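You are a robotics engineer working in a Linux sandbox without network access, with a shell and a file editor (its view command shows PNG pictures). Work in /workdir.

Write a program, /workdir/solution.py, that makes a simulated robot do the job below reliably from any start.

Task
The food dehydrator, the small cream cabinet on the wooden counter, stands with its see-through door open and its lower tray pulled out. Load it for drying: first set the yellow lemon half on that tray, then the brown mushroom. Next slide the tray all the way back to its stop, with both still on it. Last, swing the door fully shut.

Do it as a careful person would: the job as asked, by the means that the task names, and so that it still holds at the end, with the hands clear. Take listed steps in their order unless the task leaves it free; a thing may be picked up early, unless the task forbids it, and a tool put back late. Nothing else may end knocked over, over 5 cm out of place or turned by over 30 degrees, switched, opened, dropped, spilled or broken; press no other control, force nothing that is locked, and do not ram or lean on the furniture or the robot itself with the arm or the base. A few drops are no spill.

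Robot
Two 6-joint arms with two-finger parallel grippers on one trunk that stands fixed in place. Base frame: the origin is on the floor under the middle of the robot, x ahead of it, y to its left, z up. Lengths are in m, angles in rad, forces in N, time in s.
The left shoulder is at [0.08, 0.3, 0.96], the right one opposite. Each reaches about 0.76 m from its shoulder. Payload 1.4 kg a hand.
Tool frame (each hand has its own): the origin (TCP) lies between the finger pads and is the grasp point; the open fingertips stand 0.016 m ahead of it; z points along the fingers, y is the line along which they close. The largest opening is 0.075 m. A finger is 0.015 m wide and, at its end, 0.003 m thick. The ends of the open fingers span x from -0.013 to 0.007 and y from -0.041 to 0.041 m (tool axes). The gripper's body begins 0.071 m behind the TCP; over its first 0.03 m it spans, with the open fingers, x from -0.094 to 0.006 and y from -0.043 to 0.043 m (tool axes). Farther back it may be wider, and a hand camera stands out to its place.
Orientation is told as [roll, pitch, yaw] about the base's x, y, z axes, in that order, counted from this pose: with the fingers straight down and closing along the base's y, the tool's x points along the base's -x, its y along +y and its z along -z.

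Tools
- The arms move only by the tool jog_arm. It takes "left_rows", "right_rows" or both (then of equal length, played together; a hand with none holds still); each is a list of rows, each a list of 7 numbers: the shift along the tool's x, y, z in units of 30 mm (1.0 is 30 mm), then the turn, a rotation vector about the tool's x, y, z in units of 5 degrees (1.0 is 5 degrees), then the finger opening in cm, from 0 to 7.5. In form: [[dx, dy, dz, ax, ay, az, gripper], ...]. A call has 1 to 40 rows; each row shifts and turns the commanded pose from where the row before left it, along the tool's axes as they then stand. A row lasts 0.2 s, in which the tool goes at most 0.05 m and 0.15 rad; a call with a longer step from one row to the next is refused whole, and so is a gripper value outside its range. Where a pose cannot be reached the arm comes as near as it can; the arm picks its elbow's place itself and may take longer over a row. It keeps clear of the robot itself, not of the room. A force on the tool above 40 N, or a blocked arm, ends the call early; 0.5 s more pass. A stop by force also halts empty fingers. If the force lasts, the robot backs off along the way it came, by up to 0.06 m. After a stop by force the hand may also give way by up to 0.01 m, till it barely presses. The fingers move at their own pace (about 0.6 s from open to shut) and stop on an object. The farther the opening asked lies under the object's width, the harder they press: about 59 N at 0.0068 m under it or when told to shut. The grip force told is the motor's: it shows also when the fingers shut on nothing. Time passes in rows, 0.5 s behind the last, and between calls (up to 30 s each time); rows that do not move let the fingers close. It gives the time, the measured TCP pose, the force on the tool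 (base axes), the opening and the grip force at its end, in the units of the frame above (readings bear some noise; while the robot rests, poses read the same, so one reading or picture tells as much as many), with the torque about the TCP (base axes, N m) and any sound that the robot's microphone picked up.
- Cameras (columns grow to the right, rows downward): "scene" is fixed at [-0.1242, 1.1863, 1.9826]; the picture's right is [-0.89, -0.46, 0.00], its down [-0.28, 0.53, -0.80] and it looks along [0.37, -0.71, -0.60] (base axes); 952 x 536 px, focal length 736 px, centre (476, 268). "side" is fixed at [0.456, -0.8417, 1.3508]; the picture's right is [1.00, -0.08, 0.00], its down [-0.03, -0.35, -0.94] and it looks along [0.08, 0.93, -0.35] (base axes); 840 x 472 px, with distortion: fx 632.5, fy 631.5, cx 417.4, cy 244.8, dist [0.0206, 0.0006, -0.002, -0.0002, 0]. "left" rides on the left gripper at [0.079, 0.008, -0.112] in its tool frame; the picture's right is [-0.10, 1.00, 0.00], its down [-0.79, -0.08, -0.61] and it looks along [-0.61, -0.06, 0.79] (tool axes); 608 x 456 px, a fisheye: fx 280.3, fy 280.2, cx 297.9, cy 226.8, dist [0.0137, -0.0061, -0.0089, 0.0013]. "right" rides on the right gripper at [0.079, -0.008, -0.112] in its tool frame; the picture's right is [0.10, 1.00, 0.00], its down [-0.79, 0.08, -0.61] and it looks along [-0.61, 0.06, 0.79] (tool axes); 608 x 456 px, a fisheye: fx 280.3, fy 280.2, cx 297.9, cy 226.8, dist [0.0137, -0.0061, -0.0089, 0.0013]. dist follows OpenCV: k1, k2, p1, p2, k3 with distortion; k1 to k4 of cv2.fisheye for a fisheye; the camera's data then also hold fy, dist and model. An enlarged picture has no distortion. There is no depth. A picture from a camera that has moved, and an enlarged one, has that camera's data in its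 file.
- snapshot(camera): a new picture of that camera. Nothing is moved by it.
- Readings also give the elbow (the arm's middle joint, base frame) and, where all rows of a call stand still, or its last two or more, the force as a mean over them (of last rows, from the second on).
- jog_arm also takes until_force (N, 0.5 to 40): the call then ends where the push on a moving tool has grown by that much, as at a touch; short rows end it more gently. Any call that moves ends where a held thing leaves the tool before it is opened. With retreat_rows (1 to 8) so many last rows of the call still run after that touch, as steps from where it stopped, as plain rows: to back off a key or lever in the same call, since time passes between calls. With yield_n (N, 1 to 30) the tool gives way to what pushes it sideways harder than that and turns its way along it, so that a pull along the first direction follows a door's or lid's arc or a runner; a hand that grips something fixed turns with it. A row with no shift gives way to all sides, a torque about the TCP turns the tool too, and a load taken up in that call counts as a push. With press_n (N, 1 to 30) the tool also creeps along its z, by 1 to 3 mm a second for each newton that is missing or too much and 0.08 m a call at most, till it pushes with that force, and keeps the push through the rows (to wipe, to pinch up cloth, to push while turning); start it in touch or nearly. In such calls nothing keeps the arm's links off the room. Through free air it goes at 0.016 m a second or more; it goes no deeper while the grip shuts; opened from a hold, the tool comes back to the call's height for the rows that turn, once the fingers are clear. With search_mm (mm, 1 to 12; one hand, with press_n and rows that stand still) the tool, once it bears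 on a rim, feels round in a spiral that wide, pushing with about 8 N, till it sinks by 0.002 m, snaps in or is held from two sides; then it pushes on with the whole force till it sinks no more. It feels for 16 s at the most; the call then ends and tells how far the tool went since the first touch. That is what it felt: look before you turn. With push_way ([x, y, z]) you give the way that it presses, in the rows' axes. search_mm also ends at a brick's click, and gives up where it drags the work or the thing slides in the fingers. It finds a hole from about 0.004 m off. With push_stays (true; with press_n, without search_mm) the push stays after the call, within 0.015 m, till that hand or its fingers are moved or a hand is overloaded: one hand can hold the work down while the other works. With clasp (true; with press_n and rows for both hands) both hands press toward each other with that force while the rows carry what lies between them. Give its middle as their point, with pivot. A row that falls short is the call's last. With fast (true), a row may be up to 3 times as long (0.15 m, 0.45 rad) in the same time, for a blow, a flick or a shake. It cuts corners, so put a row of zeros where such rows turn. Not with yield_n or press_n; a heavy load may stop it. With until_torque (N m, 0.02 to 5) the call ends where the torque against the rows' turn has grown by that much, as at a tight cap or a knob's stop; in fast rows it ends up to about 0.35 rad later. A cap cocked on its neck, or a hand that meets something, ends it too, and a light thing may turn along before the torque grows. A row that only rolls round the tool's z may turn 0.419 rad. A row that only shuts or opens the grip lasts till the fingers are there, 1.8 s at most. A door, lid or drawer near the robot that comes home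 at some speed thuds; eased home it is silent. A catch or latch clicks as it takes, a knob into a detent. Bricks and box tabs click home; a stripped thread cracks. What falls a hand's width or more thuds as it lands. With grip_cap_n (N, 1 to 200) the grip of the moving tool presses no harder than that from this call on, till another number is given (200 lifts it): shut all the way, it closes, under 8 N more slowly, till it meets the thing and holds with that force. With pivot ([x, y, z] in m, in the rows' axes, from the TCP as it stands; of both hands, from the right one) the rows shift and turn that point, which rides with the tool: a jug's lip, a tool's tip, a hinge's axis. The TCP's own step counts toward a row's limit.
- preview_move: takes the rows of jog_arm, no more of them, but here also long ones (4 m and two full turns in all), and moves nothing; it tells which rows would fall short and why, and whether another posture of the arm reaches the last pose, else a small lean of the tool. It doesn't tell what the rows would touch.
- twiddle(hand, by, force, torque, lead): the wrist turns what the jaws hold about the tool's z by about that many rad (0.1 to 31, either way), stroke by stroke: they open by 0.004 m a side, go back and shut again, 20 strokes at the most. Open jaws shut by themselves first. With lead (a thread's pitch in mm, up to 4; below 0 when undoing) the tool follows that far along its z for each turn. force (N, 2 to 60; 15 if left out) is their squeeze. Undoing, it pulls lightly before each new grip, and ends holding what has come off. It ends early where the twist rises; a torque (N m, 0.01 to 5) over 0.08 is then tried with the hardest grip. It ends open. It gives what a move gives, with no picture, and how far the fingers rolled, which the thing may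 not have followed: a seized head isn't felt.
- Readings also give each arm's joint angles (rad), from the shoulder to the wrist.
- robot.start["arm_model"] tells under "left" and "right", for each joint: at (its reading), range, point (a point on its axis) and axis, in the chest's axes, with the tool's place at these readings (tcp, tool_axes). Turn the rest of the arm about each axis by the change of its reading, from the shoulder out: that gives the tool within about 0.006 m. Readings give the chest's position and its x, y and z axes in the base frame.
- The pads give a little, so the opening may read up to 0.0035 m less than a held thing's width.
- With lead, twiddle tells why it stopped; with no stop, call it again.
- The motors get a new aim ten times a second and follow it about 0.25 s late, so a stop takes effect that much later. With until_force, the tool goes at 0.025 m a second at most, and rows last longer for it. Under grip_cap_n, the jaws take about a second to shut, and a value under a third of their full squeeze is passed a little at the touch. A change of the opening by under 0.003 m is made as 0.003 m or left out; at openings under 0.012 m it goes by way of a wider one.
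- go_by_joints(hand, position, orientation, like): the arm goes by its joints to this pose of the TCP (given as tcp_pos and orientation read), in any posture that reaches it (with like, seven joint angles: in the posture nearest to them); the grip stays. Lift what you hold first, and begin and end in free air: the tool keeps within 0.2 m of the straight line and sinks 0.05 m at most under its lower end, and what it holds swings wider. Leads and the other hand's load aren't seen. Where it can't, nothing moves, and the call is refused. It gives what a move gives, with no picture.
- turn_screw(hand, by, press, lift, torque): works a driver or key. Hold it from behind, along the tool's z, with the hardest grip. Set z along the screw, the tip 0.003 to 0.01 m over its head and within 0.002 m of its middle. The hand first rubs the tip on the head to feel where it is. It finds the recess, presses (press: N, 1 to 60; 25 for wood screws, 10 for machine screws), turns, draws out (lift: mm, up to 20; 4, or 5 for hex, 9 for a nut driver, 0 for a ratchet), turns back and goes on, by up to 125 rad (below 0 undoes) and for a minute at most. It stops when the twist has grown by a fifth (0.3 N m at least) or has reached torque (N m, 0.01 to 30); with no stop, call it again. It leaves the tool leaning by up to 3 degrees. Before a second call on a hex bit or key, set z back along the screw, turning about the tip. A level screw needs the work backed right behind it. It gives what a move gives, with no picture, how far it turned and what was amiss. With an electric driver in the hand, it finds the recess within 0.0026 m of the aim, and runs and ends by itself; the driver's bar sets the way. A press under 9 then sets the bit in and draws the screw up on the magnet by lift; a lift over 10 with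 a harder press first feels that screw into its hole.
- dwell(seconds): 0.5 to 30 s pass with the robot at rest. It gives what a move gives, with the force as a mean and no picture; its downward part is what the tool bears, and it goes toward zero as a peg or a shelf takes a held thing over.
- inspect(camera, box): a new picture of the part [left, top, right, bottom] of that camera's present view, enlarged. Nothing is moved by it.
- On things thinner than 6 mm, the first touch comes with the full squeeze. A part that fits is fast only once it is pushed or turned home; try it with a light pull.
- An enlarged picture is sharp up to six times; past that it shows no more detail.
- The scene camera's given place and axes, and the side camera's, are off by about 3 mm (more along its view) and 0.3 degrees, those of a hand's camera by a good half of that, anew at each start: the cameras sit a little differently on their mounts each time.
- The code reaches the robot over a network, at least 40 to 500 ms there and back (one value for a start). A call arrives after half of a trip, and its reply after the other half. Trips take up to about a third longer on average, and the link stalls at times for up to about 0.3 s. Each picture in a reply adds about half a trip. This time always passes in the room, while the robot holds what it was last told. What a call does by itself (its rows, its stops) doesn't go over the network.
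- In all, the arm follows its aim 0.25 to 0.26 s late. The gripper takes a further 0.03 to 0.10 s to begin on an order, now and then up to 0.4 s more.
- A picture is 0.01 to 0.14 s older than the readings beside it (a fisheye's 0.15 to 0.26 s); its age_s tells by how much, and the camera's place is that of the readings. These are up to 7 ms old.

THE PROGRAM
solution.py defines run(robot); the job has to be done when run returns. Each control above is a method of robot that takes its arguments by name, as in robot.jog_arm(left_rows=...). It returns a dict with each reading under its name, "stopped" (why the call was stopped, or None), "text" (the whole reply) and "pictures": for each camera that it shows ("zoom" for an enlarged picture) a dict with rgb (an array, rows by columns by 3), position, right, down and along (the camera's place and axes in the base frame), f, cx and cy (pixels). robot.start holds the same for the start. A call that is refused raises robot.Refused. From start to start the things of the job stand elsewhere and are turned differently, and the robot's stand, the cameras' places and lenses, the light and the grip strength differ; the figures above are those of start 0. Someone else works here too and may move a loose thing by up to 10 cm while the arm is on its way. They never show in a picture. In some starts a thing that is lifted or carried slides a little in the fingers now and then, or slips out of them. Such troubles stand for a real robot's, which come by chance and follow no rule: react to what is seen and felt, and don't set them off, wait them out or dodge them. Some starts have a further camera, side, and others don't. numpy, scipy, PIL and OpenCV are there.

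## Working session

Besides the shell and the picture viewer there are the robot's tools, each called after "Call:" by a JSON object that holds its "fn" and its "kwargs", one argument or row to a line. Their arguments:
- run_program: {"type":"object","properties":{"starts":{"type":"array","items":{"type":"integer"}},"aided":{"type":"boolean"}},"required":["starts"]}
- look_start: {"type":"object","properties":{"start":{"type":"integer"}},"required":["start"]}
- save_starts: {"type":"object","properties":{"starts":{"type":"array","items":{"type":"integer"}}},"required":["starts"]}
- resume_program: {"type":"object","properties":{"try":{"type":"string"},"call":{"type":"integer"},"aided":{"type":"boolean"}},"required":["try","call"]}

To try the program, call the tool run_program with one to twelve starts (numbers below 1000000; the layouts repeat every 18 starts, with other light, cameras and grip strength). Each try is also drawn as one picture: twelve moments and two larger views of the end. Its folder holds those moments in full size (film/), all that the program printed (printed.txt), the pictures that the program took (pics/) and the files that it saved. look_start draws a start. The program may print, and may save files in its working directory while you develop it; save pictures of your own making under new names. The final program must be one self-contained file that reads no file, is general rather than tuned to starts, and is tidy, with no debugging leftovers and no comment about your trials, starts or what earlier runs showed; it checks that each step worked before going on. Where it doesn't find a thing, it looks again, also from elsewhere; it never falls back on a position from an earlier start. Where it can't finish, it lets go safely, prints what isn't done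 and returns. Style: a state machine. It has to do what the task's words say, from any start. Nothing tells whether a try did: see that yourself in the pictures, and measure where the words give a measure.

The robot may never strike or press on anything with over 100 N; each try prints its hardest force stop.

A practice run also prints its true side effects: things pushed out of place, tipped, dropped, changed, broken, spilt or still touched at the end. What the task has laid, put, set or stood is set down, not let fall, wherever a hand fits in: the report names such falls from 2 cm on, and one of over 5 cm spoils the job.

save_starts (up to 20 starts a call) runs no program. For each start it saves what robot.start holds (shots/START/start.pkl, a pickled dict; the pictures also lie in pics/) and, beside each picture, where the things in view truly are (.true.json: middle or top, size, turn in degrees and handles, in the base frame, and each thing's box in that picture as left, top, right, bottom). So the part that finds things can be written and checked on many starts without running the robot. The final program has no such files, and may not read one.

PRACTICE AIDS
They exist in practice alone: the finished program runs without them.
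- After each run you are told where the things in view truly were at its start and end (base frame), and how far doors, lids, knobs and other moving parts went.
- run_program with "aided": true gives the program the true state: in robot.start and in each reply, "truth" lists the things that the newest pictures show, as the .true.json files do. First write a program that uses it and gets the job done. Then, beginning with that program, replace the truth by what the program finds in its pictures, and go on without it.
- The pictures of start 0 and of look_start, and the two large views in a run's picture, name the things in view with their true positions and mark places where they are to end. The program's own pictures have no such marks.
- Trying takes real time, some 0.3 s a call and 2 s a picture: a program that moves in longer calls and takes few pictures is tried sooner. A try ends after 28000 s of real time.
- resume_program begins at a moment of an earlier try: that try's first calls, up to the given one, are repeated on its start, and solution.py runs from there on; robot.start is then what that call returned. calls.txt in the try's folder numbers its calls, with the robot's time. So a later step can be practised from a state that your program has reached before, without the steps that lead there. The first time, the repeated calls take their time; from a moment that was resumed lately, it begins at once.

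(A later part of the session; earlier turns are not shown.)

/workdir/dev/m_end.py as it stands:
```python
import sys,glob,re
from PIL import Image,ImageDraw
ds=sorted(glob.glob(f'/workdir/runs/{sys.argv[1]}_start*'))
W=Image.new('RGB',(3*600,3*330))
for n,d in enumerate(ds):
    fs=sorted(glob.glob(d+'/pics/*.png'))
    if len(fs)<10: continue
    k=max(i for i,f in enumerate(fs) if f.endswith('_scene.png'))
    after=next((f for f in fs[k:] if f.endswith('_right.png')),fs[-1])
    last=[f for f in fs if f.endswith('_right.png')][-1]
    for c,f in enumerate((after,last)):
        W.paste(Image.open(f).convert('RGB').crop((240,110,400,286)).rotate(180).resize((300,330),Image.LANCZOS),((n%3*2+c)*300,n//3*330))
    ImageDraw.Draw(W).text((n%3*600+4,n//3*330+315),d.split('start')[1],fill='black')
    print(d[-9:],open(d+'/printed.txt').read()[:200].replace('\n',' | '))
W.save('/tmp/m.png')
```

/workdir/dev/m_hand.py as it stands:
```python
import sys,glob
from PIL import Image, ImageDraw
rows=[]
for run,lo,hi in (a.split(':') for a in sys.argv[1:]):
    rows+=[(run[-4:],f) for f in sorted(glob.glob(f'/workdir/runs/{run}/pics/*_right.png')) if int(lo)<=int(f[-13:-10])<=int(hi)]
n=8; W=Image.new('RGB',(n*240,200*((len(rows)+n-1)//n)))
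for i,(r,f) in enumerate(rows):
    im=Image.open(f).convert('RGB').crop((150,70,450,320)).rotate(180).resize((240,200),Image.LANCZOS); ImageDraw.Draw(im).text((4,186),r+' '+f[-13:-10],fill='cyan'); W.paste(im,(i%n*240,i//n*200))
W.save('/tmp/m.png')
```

View /tmp/m.png

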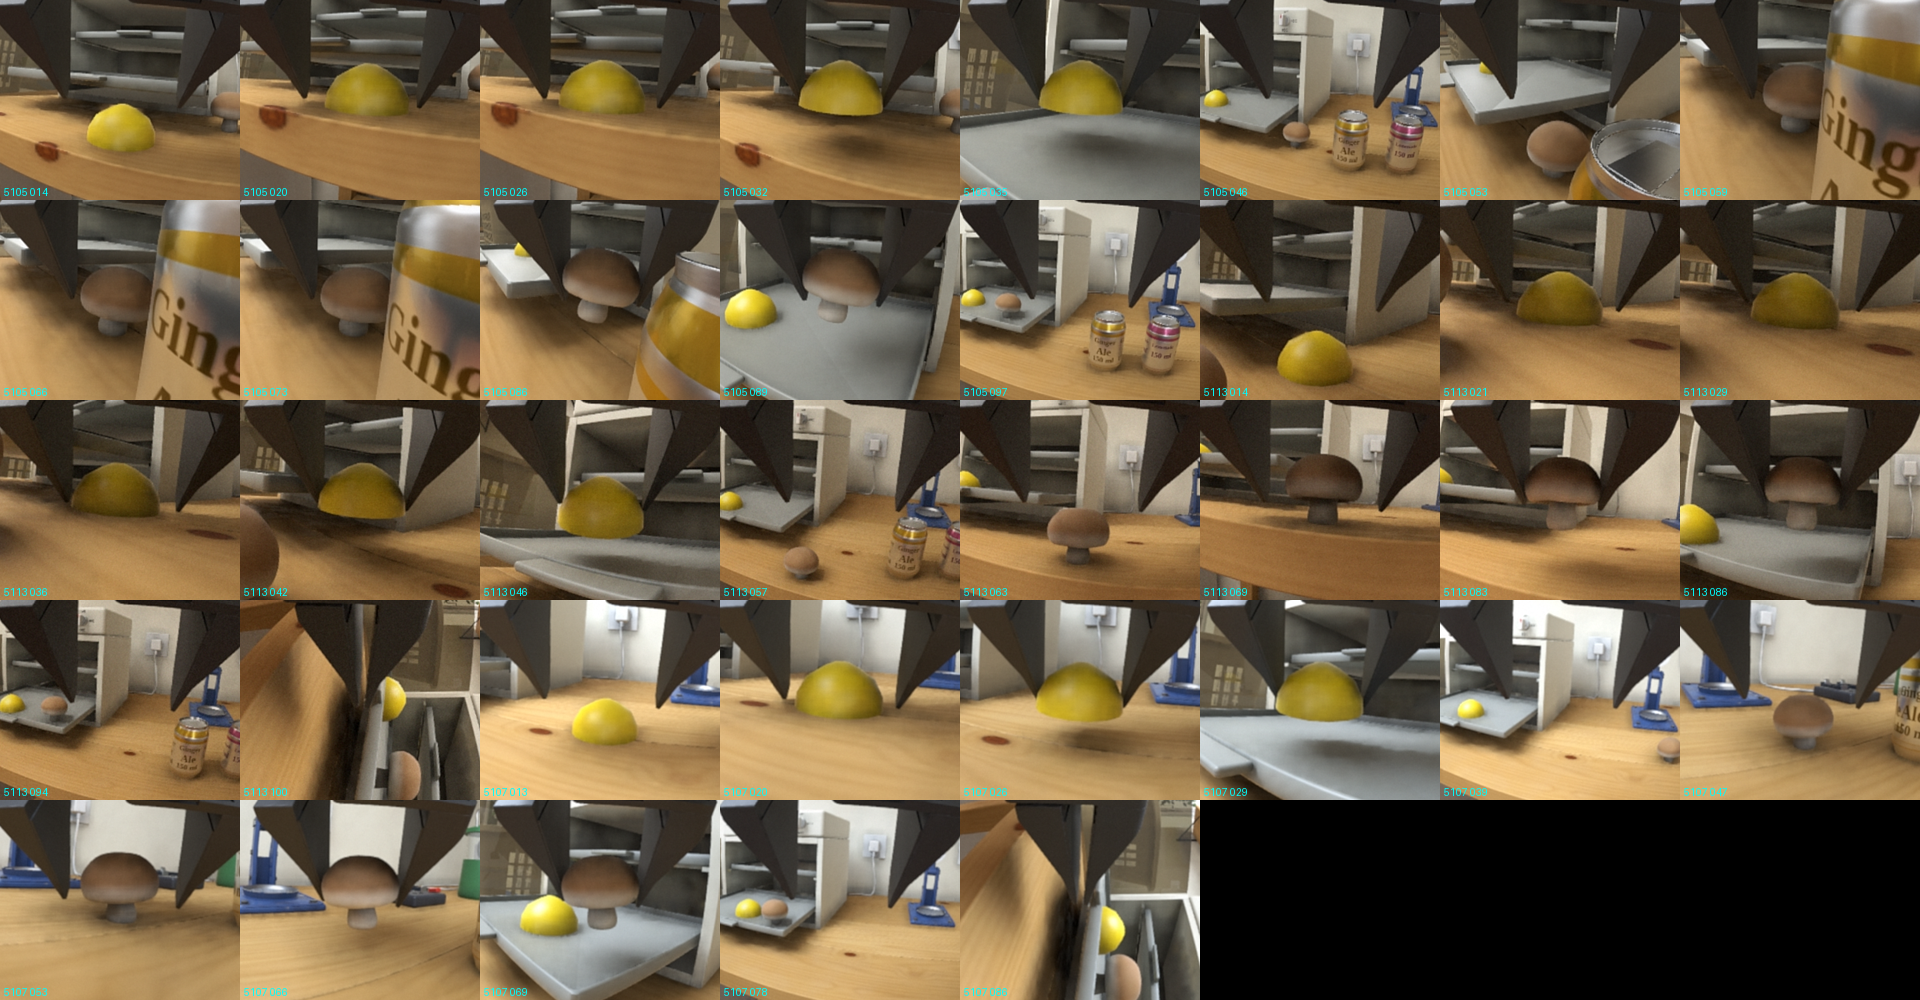

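```bash
cd /workdir/dev; python3 m_hand.py 089_start5108:10:110 089_start5110:10:110 089_start5111:10:110; cp /tmp/m.png /tmp/m1.png; python3 m_hand.py 089_start5106:10:100 089_start5109:10:100 089_start5112:10:100; cp /tmp/m.png /tmp/m2.png
```

```text
(no output)
```

View /tmp/m1.png

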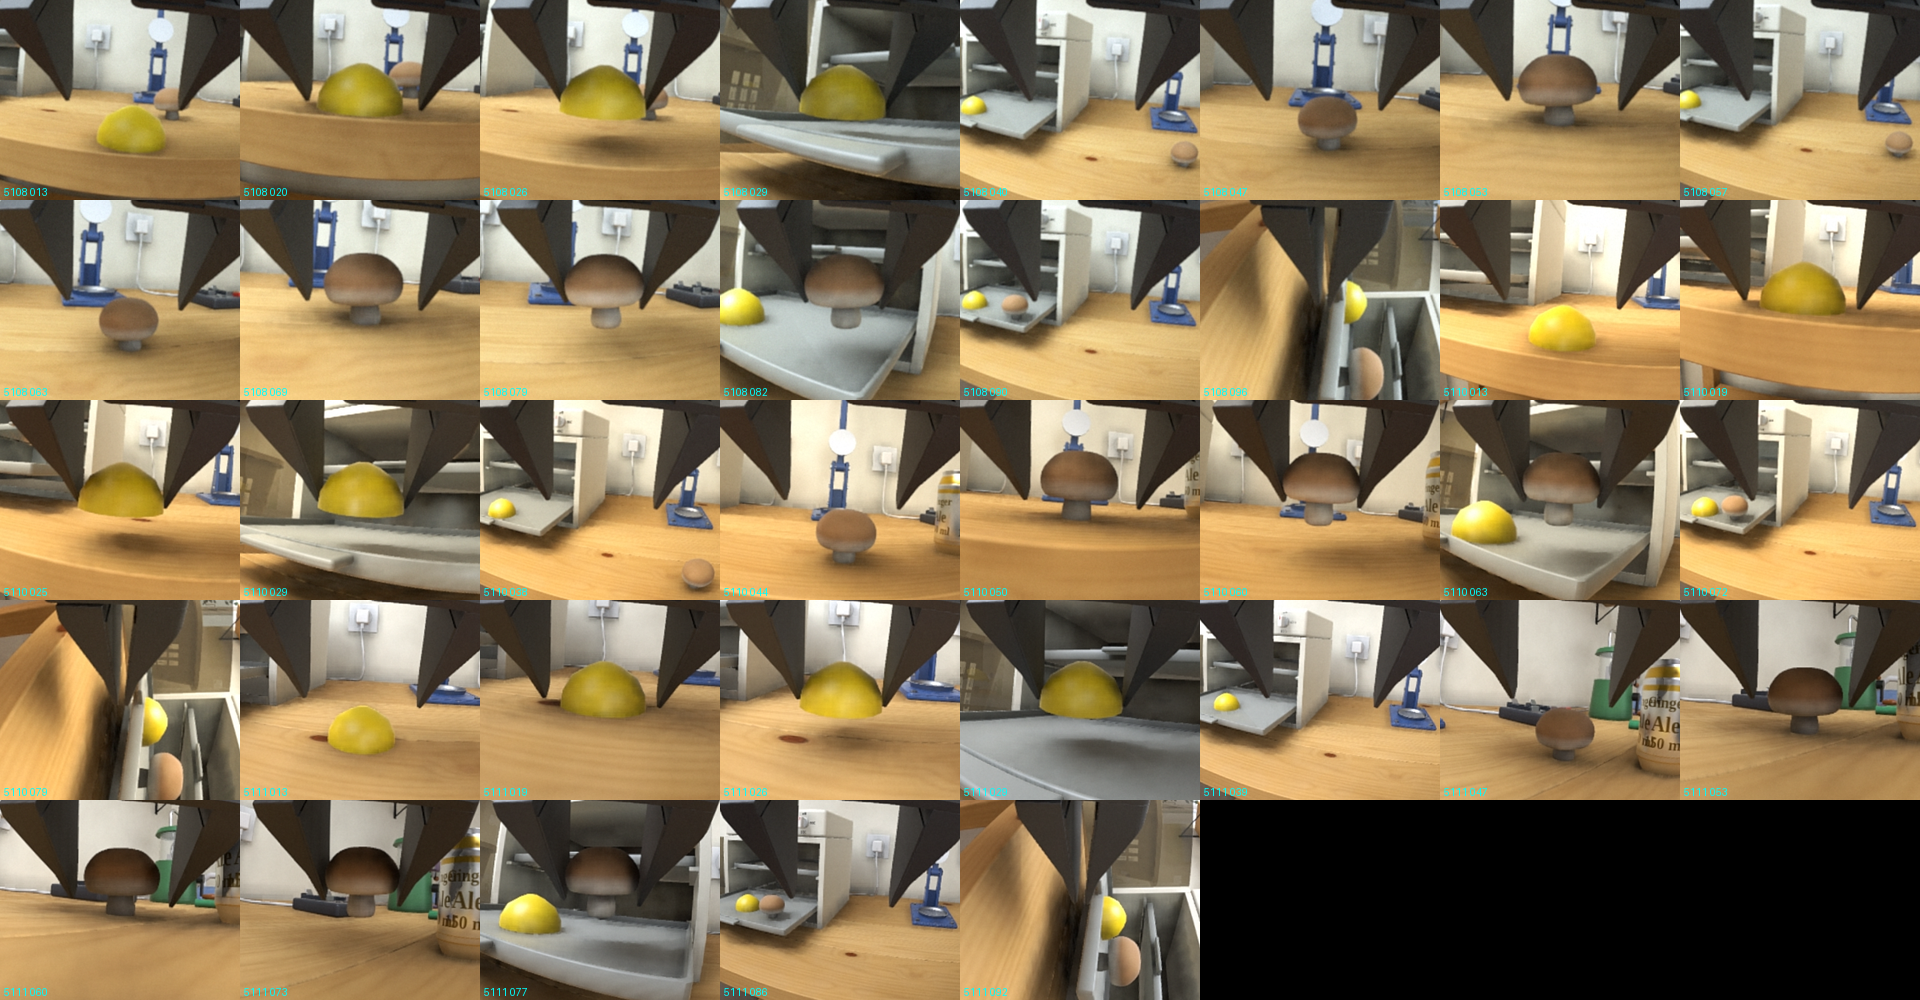

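View /tmp/m2.png

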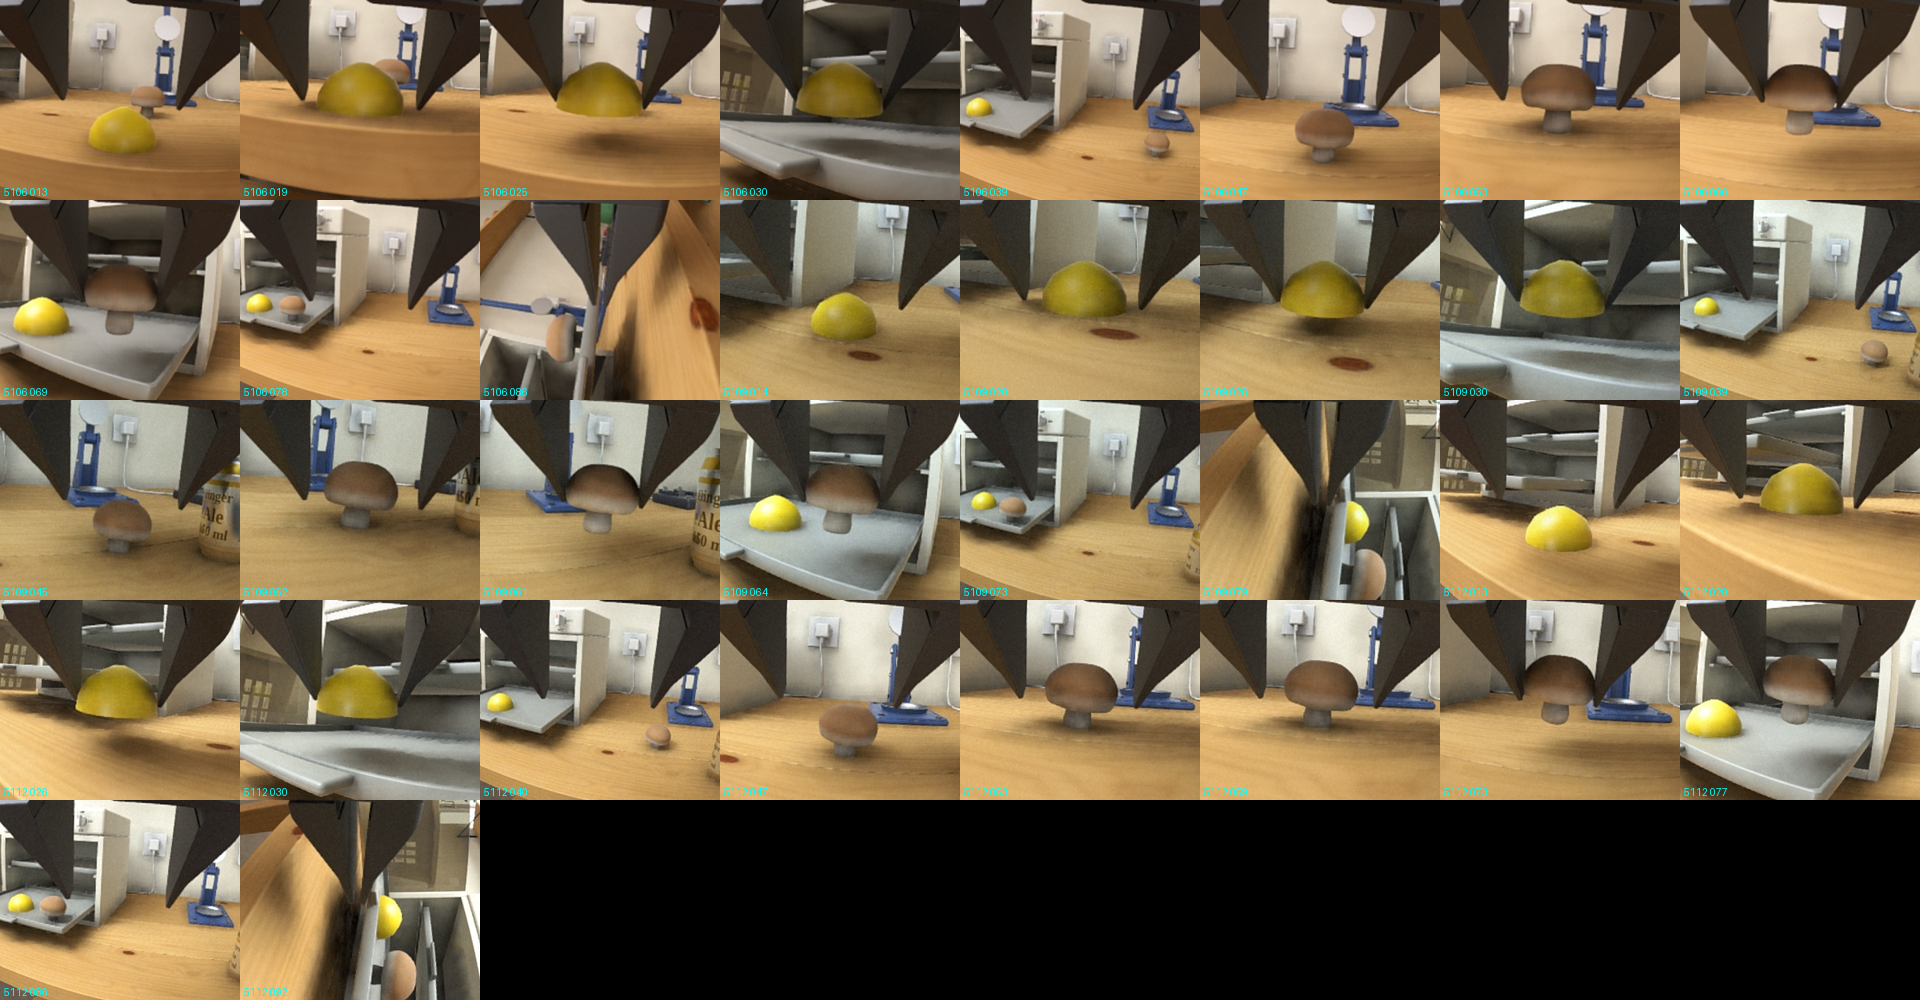

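Call:
{"fn": "run_program", "kwargs": {
  "starts": [5114,5115,5116,5117,5118,5119,5120,5121,5122]
}}

```text
start 5114: the program ran to its end; ended at 272 s after 131 calls; force stops 0; side effects: none; picture: runs/090_start5114/film.png
truly, at the start (base frame, m): lemon half middle [0.646, -0.318, 0.915], turned 23.0 degrees; lower dehydrator tray mesh top [0.69, 0.03, 0.943], turned -90.0 degrees; mushroom middle [0.523, -0.403, 0.922], turned 171.0 degrees; lower dehydrator tray middle [0.687, 0.03, 0.943], slid to 0.16 (shut 0.0, open 0.17); dehydrator door middle [0.576, 0.211, 1.0], turned to 108.0 degrees (shut 0.0, open 110.0); tumble dryer start button middle [0.501, 0.415, 0.76], slid to -0.0 (shut 0.0, open 0.002); empty ginger ale can middle [0.6, -0.475, 0.944], turned -90.0 degrees; tumble dryer power button middle [0.501, 0.52, 0.76], slid to -0.0 (shut 0.0, open 0.002); empty lemonade can middle [0.61, -0.56, 0.944], turned -90.0 degrees; tumble dryer program dial middle [0.493, 0.675, 0.776], turned to 0.0 degrees (shut 0.0, open 315.0)
truly, at the end (base frame, m): dehydrator door middle [0.715, 0.025, 1.0], turned to 0.0 degrees (shut 0.0, open 110.0); dehydrator dial middle [0.709, -0.06, 1.13], turned to 0.0 degrees (shut 0.0, open 180.0); tumble dryer start button middle [0.501, 0.415, 0.76], slid to -0.0 (shut 0.0, open 0.002); empty ginger ale can middle [0.6, -0.475, 0.944], turned -90.0 degrees; tumble dryer power button middle [0.501, 0.52, 0.76], slid to -0.0 (shut 0.0, open 0.002); food dehydrator middle [0.85, 0.03, 1.03], turned -90.0 degrees
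truly, parts that move: lower dehydrator tray slides from 0 (shut) to 170 (open) mm: 160 at the start, -0 to 160 on the way, 0 at the end; dehydrator door turns from 0 (shut) to 110 (open) degrees: 108 at the start, 0 to 108 on the way, 0 at the end; tumble dryer start button slides from 0 (shut) to 2 (open) mm: -0 at the start, -0 to -0 on the way, -0 at the end; tumble dryer power button slides from 0 (shut) to 2 (open) mm: -0 at the start, -0 to -0 on the way, -0 at the end; tumble dryer program dial turns from 0 (shut) to 315 (open) degrees: 0 at the start, 0 to 0 on the way, 0 at the end; dehydrator dial turns from 0 (shut) to 180 (open) degrees: 0 at the start, 0 to 0 on the way, 0 at the end; charger switch turns from -7 (shut) to 7 (open) degrees: -7 at the start, -7 to -7 on the way, -7 at the end; left charger contact slides from 0 (shut) to 7 (open) mm: -0 at the start, -0 to -0 on the way, -0 at the end

start 5115: the program ran to its end; ended at 289 s after 132 calls; force stops 0; side effects: none; picture: runs/090_start5115/film.png
truly, at the start (base frame, m): lemon half middle [0.551, -0.16, 0.915], turned -25.0 degrees; lower dehydrator tray mesh top [0.69, -0.02, 0.943], turned -90.0 degrees; mushroom middle [0.526, -0.287, 0.922], turned 159.0 degrees; lower dehydrator tray middle [0.687, -0.02, 0.943], slid to 0.16 (shut 0.0, open 0.17); dehydrator door middle [0.576, 0.161, 1.0], turned to 108.0 degrees (shut 0.0, open 110.0); tumble dryer start button middle [0.501, 0.365, 0.76], slid to -0.0 (shut 0.0, open 0.002); empty ginger ale can middle [0.6, -0.347, 0.944], turned -90.0 degrees; tumble dryer power button middle [0.501, 0.47, 0.76], slid to -0.0 (shut 0.0, open 0.002); empty lemonade can middle [0.61, -0.432, 0.944], turned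 -90.0 degrees; tumble dryer program dial middle [0.493, 0.625, 0.776], turned to 0.0 degrees (shut 0.0, open 315.0); rechargeable battery middle [0.68, -0.562, 0.907], turned -90.0 degrees; rechargeable battery middle [0.692, -0.602, 0.907], turned -81.0 degrees; dehydrator dial middle [0.709, -0.11, 1.13], turned to 0.0 degrees (shut 0.0, open 180.0); rechargeable battery middle [0.68, -0.642, 0.907], turned -72.0 degrees
truly, at the end (base frame, m): mushroom middle [0.78, 0.027, 0.966], turned -171.0 degrees; lower dehydrator tray middle [0.847, -0.02, 0.943], slid to 0.0 (shut 0.0, open 0.17); dehydrator door middle [0.714, -0.025, 1.0], turned to 0.0 degrees (shut 0.0, open 110.0); empty ginger ale can middle [0.6, -0.347, 0.944], turned -90.0 degrees; dehydrator dial middle [0.709, -0.11, 1.13], turned to 0.0 degrees (shut 0.0, open 180.0); empty lemonade can middle [0.61, -0.432, 0.944], turned -90.0 degrees; tumble dryer start button middle [0.501, 0.365, 0.76], slid to -0.0 (shut 0.0, open 0.002); upper dehydrator tray middle [0.847, -0.02, 1.018], slid to 0.0 (shut 0.0, open 0.17); tumble dryer power button middle [0.501, 0.47, 0.76], slid to -0.0 (shut 0.0, open 0.002); food dehydrator middle [0.85, -0.02, 1.03], turned -90.0 degrees
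truly, parts that move: lower dehydrator tray slides from 0 (shut) to 170 (open) mm: 160 at the start, -0 to 160 on the way, 0 at the end; dehydrator door turns from 0 (shut) to 110 (open) degrees: 108 at the start, 0 to 108 on the way, 0 at the end; tumble dryer start button slides from 0 (shut) to 2 (open) mm: -0 at the start, -0 to -0 on the way, -0 at the end; tumble dryer power button slides from 0 (shut) to 2 (open) mm: -0 at the start, -0 to -0 on the way, -0 at the end; tumble dryer program dial turns from 0 (shut) to 315 (open) degrees: 0 at the start, 0 to 0 on the way, 0 at the end; dehydrator dial turns from 0 (shut) to 180 (open) degrees: 0 at the start, 0 to 0 on the way, 0 at the end; upper dehydrator tray slides from 0 (shut) to 170 (open) mm: 0 at the start, 0 to 0 on the way, 0 at the end; clothes peg jaw turns from 0 (shut) to 14 (open) degrees: -0 at the start, -0 to -0 on the way, -0 at the end

start 5116: the program ran to its end; ended at 351 s after 154 calls; force stops 0; side effects: none; picture: runs/090_start5116/film.png
truly, at the start (base frame, m): lemon half middle [0.58, -0.27, 0.915], turned -115.0 degrees; lower dehydrator tray mesh top [0.69, 0.03, 0.943], turned -90.0 degrees; mushroom middle [0.684, -0.286, 0.922], turned -48.0 degrees; lower dehydrator tray middle [0.687, 0.03, 0.943], slid to 0.16 (shut 0.0, open 0.17); dehydrator door middle [0.576, 0.211, 1.0], turned to 108.0 degrees (shut 0.0, open 110.0); tumble dryer start button middle [0.501, 0.415, 0.76], slid to -0.0 (shut 0.0, open 0.002); empty ginger ale can middle [0.6, -0.47, 0.944], turned -90.0 degrees; tumble dryer power button middle [0.501, 0.52, 0.76], slid to -0.0 (shut 0.0, open 0.002); empty lemonade can middle [0.61, -0.555, 0.944], turned -90.0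 degrees; tumble dryer program dial middle [0.493, 0.675, 0.776], turned to 0.0 degrees (shut 0.0, open 315.0)
truly, at the end (base frame, m): lower dehydrator tray middle [0.847, 0.03, 0.943], slid to 0.0 (shut 0.0, open 0.17); dehydrator door middle [0.715, 0.025, 1.0], turned to 0.0 degrees (shut 0.0, open 110.0); dehydrator dial middle [0.709, -0.06, 1.13], turned to 0.0 degrees (shut 0.0, open 180.0); tumble dryer start button middle [0.501, 0.415, 0.76], slid to -0.0 (shut 0.0, open 0.002); upper dehydrator tray middle [0.847, 0.03, 1.018], slid to 0.0 (shut 0.0, open 0.17); empty ginger ale can middle [0.6, -0.47, 0.944], turned -90.0 degrees; tumble dryer power button middle [0.501, 0.52, 0.76], slid to -0.0 (shut 0.0, open 0.002); food dehydrator middle [0.85, 0.03, 1.03], turned -90.0 degrees
truly, parts that move: lower dehydrator tray slides from 0 (shut) to 170 (open) mm: 160 at the start, -0 to 160.2 on the way, 0 at the end; dehydrator door turns from 0 (shut) to 110 (open) degrees: 108 at the start, -0 to 108 on the way, 0 at the end; tumble dryer start button slides from 0 (shut) to 2 (open) mm: -0 at the start, -0 to -0 on the way, -0 at the end; tumble dryer power button slides from 0 (shut) to 2 (open) mm: -0 at the start, -0 to -0 on the way, -0 at the end; tumble dryer program dial turns from 0 (shut) to 315 (open) degrees: 0 at the start, 0 to 0 on the way, 0 at the end; dehydrator dial turns from 0 (shut) to 180 (open) degrees: 0 at the start, 0 to 0 on the way, 0 at the end; upper dehydrator tray slides from 0 (shut) to 170 (open) mm: 0 at the start, 0 to 0 on the way, 0 at the end; charger switch turns from -7 (shut) to 7 (open) degrees: -7 at the start, -7 to -7 on the way, -7 at the end
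the right arm: stopped in row 8 (right hand): the held thing left the tool; the commanded pose is now the measured one
the right arm: stopped in row 14 (right hand): the held thing left the tool; the commanded pose is now the measured one
the right arm: stopped in row 27 (right hand): the held thing left the tool; the commanded pose is now the measured one

start 5117: the program ran to its end; ended at 331 s after 142 calls; force stops 0; side effects: none; picture: runs/090_start5117/film.png
truly, at the start (base frame, m): lemon half middle [0.616, -0.079, 0.915], turned 55.0 degrees; lower dehydrator tray mesh top [0.69, 0.13, 0.943], turned -90.0 degrees; mushroom middle [0.568, -0.248, 0.922], turned 50.0 degrees; lower dehydrator tray middle [0.687, 0.13, 0.943], slid to 0.16 (shut 0.0, open 0.17); dehydrator door middle [0.576, 0.311, 1.0], turned to 108.0 degrees (shut 0.0, open 110.0); empty ginger ale can middle [0.6, -0.335, 0.944], turned -90.0 degrees; empty lemonade can middle [0.61, -0.42, 0.944], turned -90.0 degrees; tumble dryer start button middle [0.501, 0.515, 0.76], slid to -0.0 (shut 0.0, open 0.002); rechargeable battery middle [0.68, -0.55, 0.907], turned -90.0 degrees; tumble dryer power button middle [0.501, 0.62, 0.76], slid to -0.0 (shut 0.0, open 0.002); rechargeable battery middle [0.692, -0.59, 0.907], turned -81.0 degrees; rechargeable battery middle [0.68, -0.63, 0.907], turned -72.0 degrees
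truly, at the end (base frame, m): lower dehydrator tray middle [0.847, 0.13, 0.943], slid to 0.0 (shut 0.0, open 0.17); dehydrator door middle [0.715, 0.125, 1.0], turned to 0.0 degrees (shut 0.0, open 110.0); dehydrator dial middle [0.709, 0.04, 1.13], turned to 0.0 degrees (shut 0.0, open 180.0); tumble dryer start button middle [0.501, 0.515, 0.76], slid to -0.0 (shut 0.0, open 0.002); empty ginger ale can middle [0.6, -0.335, 0.944], turned -90.0 degrees; upper dehydrator tray middle [0.847, 0.13, 1.018], slid to 0.0 (shut 0.0, open 0.17); tumble dryer power button middle [0.501, 0.62, 0.76], slid to -0.0 (shut 0.0, open 0.002); food dehydrator middle [0.85, 0.13, 1.03], turned -90.0 degrees
truly, parts that move: lower dehydrator tray slides from 0 (shut) to 170 (open) mm: 160 at the start, -0 to 160 on the way, 0 at the end; dehydrator door turns from 0 (shut) to 110 (open) degrees: 108 at the start, -0 to 108 on the way, 0 at the end; tumble dryer start button slides from 0 (shut) to 2 (open) mm: -0 at the start, -0 to -0 on the way, -0 at the end; tumble dryer power button slides from 0 (shut) to 2 (open) mm: -0 at the start, -0 to -0 on the way, -0 at the end; dehydrator dial turns from 0 (shut) to 180 (open) degrees: 0 at the start, 0 to 0 on the way, 0 at the end; upper dehydrator tray slides from 0 (shut) to 170 (open) mm: 0 at the start, 0 to 0 on the way, 0 at the end; charger switch turns from -7 (shut) to 7 (open) degrees: -7 at the start, -7 to -7 on the way, -7 at the end; left charger contact slides from 0 (shut) to 7 (open) mm: -0 at the start, -0 to -0 on the way, -0 at the end

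start 5118: the program ran to its end; ended at 258 s after 106 calls; force stops 0; side effects: none; picture: runs/090_start5118/film.png
truly, at the start (base frame, m): lemon half middle [0.535, -0.222, 0.915], turned 136.0 degrees; lower dehydrator tray mesh top [0.64, 0.03, 0.943], turned -90.0 degrees; mushroom middle [0.597, -0.33, 0.922], turned 122.0 degrees; lower dehydrator tray middle [0.637, 0.03, 0.943], slid to 0.16 (shut 0.0, open 0.17); dehydrator door middle [0.526, 0.211, 1.0], turned to 108.0 degrees (shut 0.0, open 110.0); tumble dryer start button middle [0.451, 0.415, 0.76], slid to -0.0 (shut 0.0, open 0.002); empty ginger ale can middle [0.55, -0.477, 0.944], turned -90.0 degrees; tumble dryer power button middle [0.451, 0.52, 0.76], slid to -0.0 (shut 0.0, open 0.002); empty lemonade can middle [0.56, -0.562, 0.944], turned -90.0 degrees; tumble dryer program dial middle [0.443, 0.675, 0.776], turned to 0.0 degrees (shut 0.0, open 315.0); upper dehydrator tray middle [0.797, 0.03, 1.018], slid to 0.0 (shut 0.0, open 0.17); dehydrator dial middle [0.659, -0.06, 1.13], turned to 0.0 degrees (shut 0.0, open 180.0)
truly, at the end (base frame, m): dehydrator door middle [0.665, 0.025, 1.0], turned to 0.0 degrees (shut 0.0, open 110.0); dehydrator dial middle [0.659, -0.06, 1.13], turned to 0.0 degrees (shut 0.0, open 180.0); tumble dryer start button middle [0.451, 0.415, 0.76], slid to -0.0 (shut 0.0, open 0.002); empty ginger ale can middle [0.55, -0.477, 0.944], turned -90.0 degrees; tumble dryer power button middle [0.451, 0.52, 0.76], slid to -0.0 (shut 0.0, open 0.002); food dehydrator middle [0.8, 0.03, 1.03], turned -90.0 degrees
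truly, parts that move: lower dehydrator tray slides from 0 (shut) to 170 (open) mm: 160 at the start, -0 to 160 on the way, 0 at the end; dehydrator door turns from 0 (shut) to 110 (open) degrees: 108 at the start, 0 to 108 on the way, 0 at the end; tumble dryer start button slides from 0 (shut) to 2 (open) mm: -0 at the start, -0 to -0 on the way, -0 at the end; tumble dryer power button slides from 0 (shut) to 2 (open) mm: -0 at the start, -0 to -0 on the way, -0 at the end; tumble dryer program dial turns from 0 (shut) to 315 (open) degrees: 0 at the start, 0 to 0 on the way, 0 at the end; upper dehydrator tray slides from 0 (shut) to 170 (open) mm: 0 at the start, 0 to 0 on the way, 0 at the end; dehydrator dial turns from 0 (shut) to 180 (open) degrees: 0 at the start, 0 to 0 on the way, 0 at the end; clothes peg jaw turns from 0 (shut) to 14 (open) degrees: -0 at the start, -0 to -0 on the way, -0 at the end

start 5119: the program ran to its end; ended at 369 s after 158 calls; force stops 0; side effects: none; picture: runs/090_start5119/film.png
truly, at the start (base frame, m): lemon half middle [0.628, -0.33, 0.915], turned 144.0 degrees; lower dehydrator tray mesh top [0.69, -0.07, 0.943], turned -90.0 degrees; mushroom middle [0.531, -0.491, 0.922], turned 59.0 degrees; lower dehydrator tray middle [0.687, -0.07, 0.943], slid to 0.16 (shut 0.0, open 0.17); dehydrator door middle [0.576, 0.111, 1.0], turned to 108.0 degrees (shut 0.0, open 110.0); tumble dryer start button middle [0.501, 0.315, 0.76], slid to -0.0 (shut 0.0, open 0.002); tumble dryer power button middle [0.501, 0.42, 0.76], slid to -0.0 (shut 0.0, open 0.002); tumble dryer program dial middle [0.493, 0.575, 0.776], turned to 0.0 degrees (shut 0.0, open 315.0); empty ginger ale can middle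 [0.6, -0.6, 0.944], turned -90.0 degrees; dehydrator dial middle [0.709, -0.16, 1.13], turned to 0.0 degrees (shut 0.0, open 180.0); empty lemonade can middle [0.61, -0.685, 0.944], turned -90.0 degrees
truly, at the end (base frame, m): mushroom middle [0.802, 0.021, 0.967], turned 125.0 degrees; lower dehydrator tray middle [0.847, -0.07, 0.943], slid to 0.0 (shut 0.0, open 0.17); dehydrator door middle [0.715, -0.075, 1.0], turned to 0.0 degrees (shut 0.0, open 110.0); dehydrator dial middle [0.709, -0.16, 1.13], turned to 0.0 degrees (shut 0.0, open 180.0); empty ginger ale can middle [0.6, -0.6, 0.944], turned -90.0 degrees; tumble dryer start button middle [0.501, 0.315, 0.76], slid to -0.0 (shut 0.0, open 0.002); empty lemonade can middle [0.61, -0.685, 0.944], turned -90.0 degrees; tumble dryer power button middle [0.501, 0.42, 0.76], slid to -0.0 (shut 0.0, open 0.002)
truly, parts that move: lower dehydrator tray slides from 0 (shut) to 170 (open) mm: 160 at the start, -0 to 160 on the way, 0 at the end; dehydrator door turns from 0 (shut) to 110 (open) degrees: 108 at the start, 0 to 108 on the way, 0 at the end; tumble dryer start button slides from 0 (shut) to 2 (open) mm: -0 at the start, -0 to -0 on the way, -0 at the end; tumble dryer power button slides from 0 (shut) to 2 (open) mm: -0 at the start, -0 to -0 on the way, -0 at the end; tumble dryer program dial turns from 0 (shut) to 315 (open) degrees: 0 at the start, 0 to 0 on the way, 0 at the end; dehydrator dial turns from 0 (shut) to 180 (open) degrees: 0 at the start, 0 to 0 on the way, 0 at the end; upper dehydrator tray slides from 0 (shut) to 170 (open) mm: 0 at the start, 0 to 0 on the way, 0 at the end; can crusher lever turns from 0 (shut) to 104 (open) degrees: -0 at the start, -0 to -0 on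 the way, -0 at the end
the right arm: stopped in row 9 (right hand): the held thing left the tool; the commanded pose is now the measured one

start 5120: the program ran to its end; ended at 287 s after 122 calls; force stops 0; side effects: none; picture: runs/090_start5120/film.png
truly, at the start (base frame, m): lemon half middle [0.58, -0.085, 0.915], turned -12.0 degrees; lower dehydrator tray mesh top [0.69, -0.02, 0.943], turned -90.0 degrees; mushroom middle [0.531, -0.296, 0.922], turned -106.0 degrees; lower dehydrator tray middle [0.687, -0.02, 0.943], slid to 0.16 (shut 0.0, open 0.17); dehydrator door middle [0.576, 0.161, 1.0], turned to 108.0 degrees (shut 0.0, open 110.0); tumble dryer start button middle [0.501, 0.365, 0.76], slid to -0.0 (shut 0.0, open 0.002); empty ginger ale can middle [0.545, -0.385, 0.944], turned -90.0 degrees; tumble dryer power button middle [0.501, 0.47, 0.76], slid to -0.0 (shut 0.0, open 0.002); empty lemonade can middle [0.555, -0.47, 0.944], turned -90.0 degrees; tumble dryer program dial middle [0.493, 0.625, 0.776], turned to 0.0 degrees (shut 0.0, open 315.0); rechargeable battery middle [0.625, -0.6, 0.907], turned -90.0 degrees; rechargeable battery middle [0.637, -0.64, 0.907], turned -81.0 degrees; dehydrator dial middle [0.709, -0.11, 1.13], turned to 0.0 degrees (shut 0.0, open 180.0); rechargeable battery middle [0.625, -0.68, 0.907], turned -72.0 degrees
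truly, at the end (base frame, m): lemon half middle [0.801, 0.011, 0.959], turned 9.0 degrees; lower dehydrator tray middle [0.847, -0.02, 0.943], slid to 0.0 (shut 0.0, open 0.17); dehydrator door middle [0.715, -0.025, 1.0], turned to 0.0 degrees (shut 0.0, open 110.0); empty ginger ale can middle [0.545, -0.385, 0.944], turned -90.0 degrees; dehydrator dial middle [0.709, -0.11, 1.13], turned to 0.0 degrees (shut 0.0, open 180.0); empty lemonade can middle [0.555, -0.47, 0.944], turned -90.0 degrees; tumble dryer start button middle [0.501, 0.365, 0.76], slid to -0.0 (shut 0.0, open 0.002); upper dehydrator tray middle [0.847, -0.02, 1.018], slid to 0.0 (shut 0.0, open 0.17); tumble dryer power button middle [0.501, 0.47, 0.76], slid to -0.0 (shut 0.0, open 0.002); food dehydrator middle [0.85, -0.02, 1.03], turned -90.0 degrees
truly, parts that move: lower dehydrator tray slides from 0 (shut) to 170 (open) mm: 160 at the start, -0 to 160 on the way, 0 at the end; dehydrator door turns from 0 (shut) to 110 (open) degrees: 108 at the start, 0 to 108 on the way, 0 at the end; tumble dryer start button slides from 0 (shut) to 2 (open) mm: -0 at the start, -0 to -0 on the way, -0 at the end; tumble dryer power button slides from 0 (shut) to 2 (open) mm: -0 at the start, -0 to -0 on the way, -0 at the end; tumble dryer program dial turns from 0 (shut) to 315 (open) degrees: 0 at the start, 0 to 0 on the way, 0 at the end; dehydrator dial turns from 0 (shut) to 180 (open) degrees: 0 at the start, 0 to 0 on the way, 0 at the end; upper dehydrator tray slides from 0 (shut) to 170 (open) mm: 0 at the start, 0 to 0 on the way, 0 at the end; clothes peg jaw turns from 0 (shut) to 14 (open) degrees: -0 at the start, -0 to -0 on the way, -0 at the end

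start 5121: the program ran to its end; ended at 282 s after 114 calls; force stops 0; side effects: none; picture: runs/090_start5121/film.png
truly, at the start (base frame, m): lemon half middle [0.624, -0.323, 0.915], turned 114.0 degrees; lower dehydrator tray mesh top [0.64, 0.08, 0.943], turned -90.0 degrees; mushroom middle [0.478, -0.344, 0.922], turned 34.0 degrees; lower dehydrator tray middle [0.637, 0.08, 0.943], slid to 0.16 (shut 0.0, open 0.17); dehydrator door middle [0.526, 0.261, 1.0], turned to 108.0 degrees (shut 0.0, open 110.0); empty ginger ale can middle [0.55, -0.428, 0.944], turned -90.0 degrees; tumble dryer start button middle [0.451, 0.465, 0.76], slid to -0.0 (shut 0.0, open 0.002); empty lemonade can middle [0.56, -0.513, 0.944], turned -90.0 degrees; tumble dryer power button middle [0.451, 0.57, 0.76], slid to -0.0 (shut 0.0, open 0.002)
truly, at the end (base frame, m): lower dehydrator tray middle [0.797, 0.08, 0.943], slid to 0.0 (shut 0.0, open 0.17); dehydrator door middle [0.665, 0.075, 1.0], turned to 0.0 degrees (shut 0.0, open 110.0); dehydrator dial middle [0.659, -0.01, 1.13], turned to 0.0 degrees (shut 0.0, open 180.0); tumble dryer start button middle [0.451, 0.465, 0.76], slid to -0.0 (shut 0.0, open 0.002); upper dehydrator tray middle [0.797, 0.08, 1.018], slid to 0.0 (shut 0.0, open 0.17); tumble dryer power button middle [0.451, 0.57, 0.76], slid to -0.0 (shut 0.0, open 0.002); empty ginger ale can middle [0.55, -0.428, 0.944], turned -90.0 degrees; food dehydrator middle [0.8, 0.08, 1.03], turned -90.0 degrees
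truly, parts that move: lower dehydrator tray slides from 0 (shut) to 170 (open) mm: 160 at the start, -0 to 160 on the way, 0 at the end; dehydrator door turns from 0 (shut) to 110 (open) degrees: 108 at the start, 0 to 108 on the way, 0 at the end; tumble dryer start button slides from 0 (shut) to 2 (open) mm: -0 at the start, -0 to -0 on the way, -0 at the end; tumble dryer power button slides from 0 (shut) to 2 (open) mm: -0 at the start, -0 to -0 on the way, -0 at the end; dehydrator dial turns from 0 (shut) to 180 (open) degrees: 0 at the start, 0 to 0 on the way, 0 at the end; charger switch turns from -7 (shut) to 7 (open) degrees: -7 at the start, -7 to -7 on the way, -7 at the end; left charger contact slides from 0 (shut) to 7 (open) mm: -0 at the start, -0 to -0 on the way, -0 at the end; right charger contact slides from 0 (shut) to 7 (open) mm: -0 at the start, -0 to -0 on the way, -0 at the end

start 5122: the program ran to its end; ended at 261 s after 115 calls; force stops 0; side effects: none; picture: runs/090_start5122/film.png
truly, at the start (base frame, m): lemon half middle [0.527, -0.264, 0.915], turned -121.0 degrees; lower dehydrator tray mesh top [0.64, 0.03, 0.943], turned -90.0 degrees; mushroom middle [0.629, -0.352, 0.922], turned 41.0 degrees; lower dehydrator tray middle [0.637, 0.03, 0.943], slid to 0.16 (shut 0.0, open 0.17); dehydrator door middle [0.526, 0.211, 1.0], turned to 108.0 degrees (shut 0.0, open 110.0); tumble dryer start button middle [0.451, 0.415, 0.76], slid to -0.0 (shut 0.0, open 0.002); empty ginger ale can middle [0.55, -0.454, 0.944], turned -90.0 degrees; tumble dryer power button middle [0.451, 0.52, 0.76], slid to -0.0 (shut 0.0, open 0.002); empty lemonade can middle [0.56, -0.539, 0.944], turned -90.0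 degrees; tumble dryer program dial middle [0.443, 0.675, 0.776], turned to 0.0 degrees (shut 0.0, open 315.0); upper dehydrator tray middle [0.797, 0.03, 1.018], slid to 0.0 (shut 0.0, open 0.17); dehydrator dial middle [0.659, -0.06, 1.13], turned to 0.0 degrees (shut 0.0, open 180.0); rechargeable battery middle [0.63, -0.669, 0.907], turned -90.0 degrees; face cloth middle [0.752, 0.673, 0.857], its own corners [[0.653, 0.571, 0.856], [0.847, 0.573, 0.858], [0.847, 0.767, 0.857], [0.653, 0.767, 0.857]], 100% lying open
truly, at the end (base frame, m): dehydrator door middle [0.664, 0.025, 1.0], turned to 0.0 degrees (shut 0.0, open 110.0); dehydrator dial middle [0.659, -0.06, 1.13], turned to 0.0 degrees (shut 0.0, open 180.0); tumble dryer start button middle [0.451, 0.415, 0.76], slid to -0.0 (shut 0.0, open 0.002); empty ginger ale can middle [0.55, -0.454, 0.944], turned -90.0 degrees; tumble dryer power button middle [0.451, 0.52, 0.76], slid to -0.0 (shut 0.0, open 0.002); food dehydrator middle [0.8, 0.03, 1.03], turned -90.0 degrees
truly, parts that move: lower dehydrator tray slides from 0 (shut) to 170 (open) mm: 160 at the start, -0 to 160 on the way, 0 at the end; dehydrator door turns from 0 (shut) to 110 (open) degrees: 108 at the start, -0 to 108 on the way, 0 at the end; tumble dryer start button slides from 0 (shut) to 2 (open) mm: -0 at the start, -0 to -0 on the way, -0 at the end; tumble dryer power button slides from 0 (shut) to 2 (open) mm: -0 at the start, -0 to -0 on the way, -0 at the end; tumble dryer program dial turns from 0 (shut) to 315 (open) degrees: 0 at the start, 0 to 0 on the way, 0 at the end; upper dehydrator tray slides from 0 (shut) to 170 (open) mm: 0 at the start, 0 to 0 on the way, 0 at the end; dehydrator dial turns from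 0 (shut) to 180 (open) degrees: 0 at the start, 0 to 0 on the way, 0 at the end; clothes peg jaw turns from 0 (shut) to 14 (open) degrees: -0 at the start, -0 to -0 on the way, -0 at the end
```

```bash
cd /workdir/dev; python3 m_end.py 090; cp /tmp/m.png /tmp/m0.png; python3 m_hand.py 090_start5116:10:140 090_start5119:10:150; cp /tmp/m.png /tmp/m1.png; for d in ../runs/090_start*; do echo "$d: hand pics $(ls $d/pics/*_right.png | wc -l) scene pics $(ls $d/pics/*_scene.png | wc -l)"; done
```

```text
start5114 
start5115 
start5116 the right arm: stopped in row 8 (right hand): the held thing left the tool; the commanded pose is now the measured one | the right arm: stopped in row 14 (right hand): the held thing left the tool; the 
start5117 
start5118 
start5119 the right arm: stopped in row 9 (right hand): the held thing left the tool; the commanded pose is now the measured one | 
start5120 
start5121 
start5122 
../runs/090_start5114: hand pics 18 scene pics 3
../runs/090_start5115: hand pics 18 scene pics 3
../runs/090_start5116: hand pics 24 scene pics 3
../runs/090_start5117: hand pics 18 scene pics 6
../runs/090_start5118: hand pics 15 scene pics 3
../runs/090_start5119: hand pics 24 scene pics 5
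../runs/090_start5120: hand pics 18 scene pics 3
../runs/090_start5121: hand pics 15 scene pics 3
../runs/090_start5122: hand pics 15 scene pics 3
```

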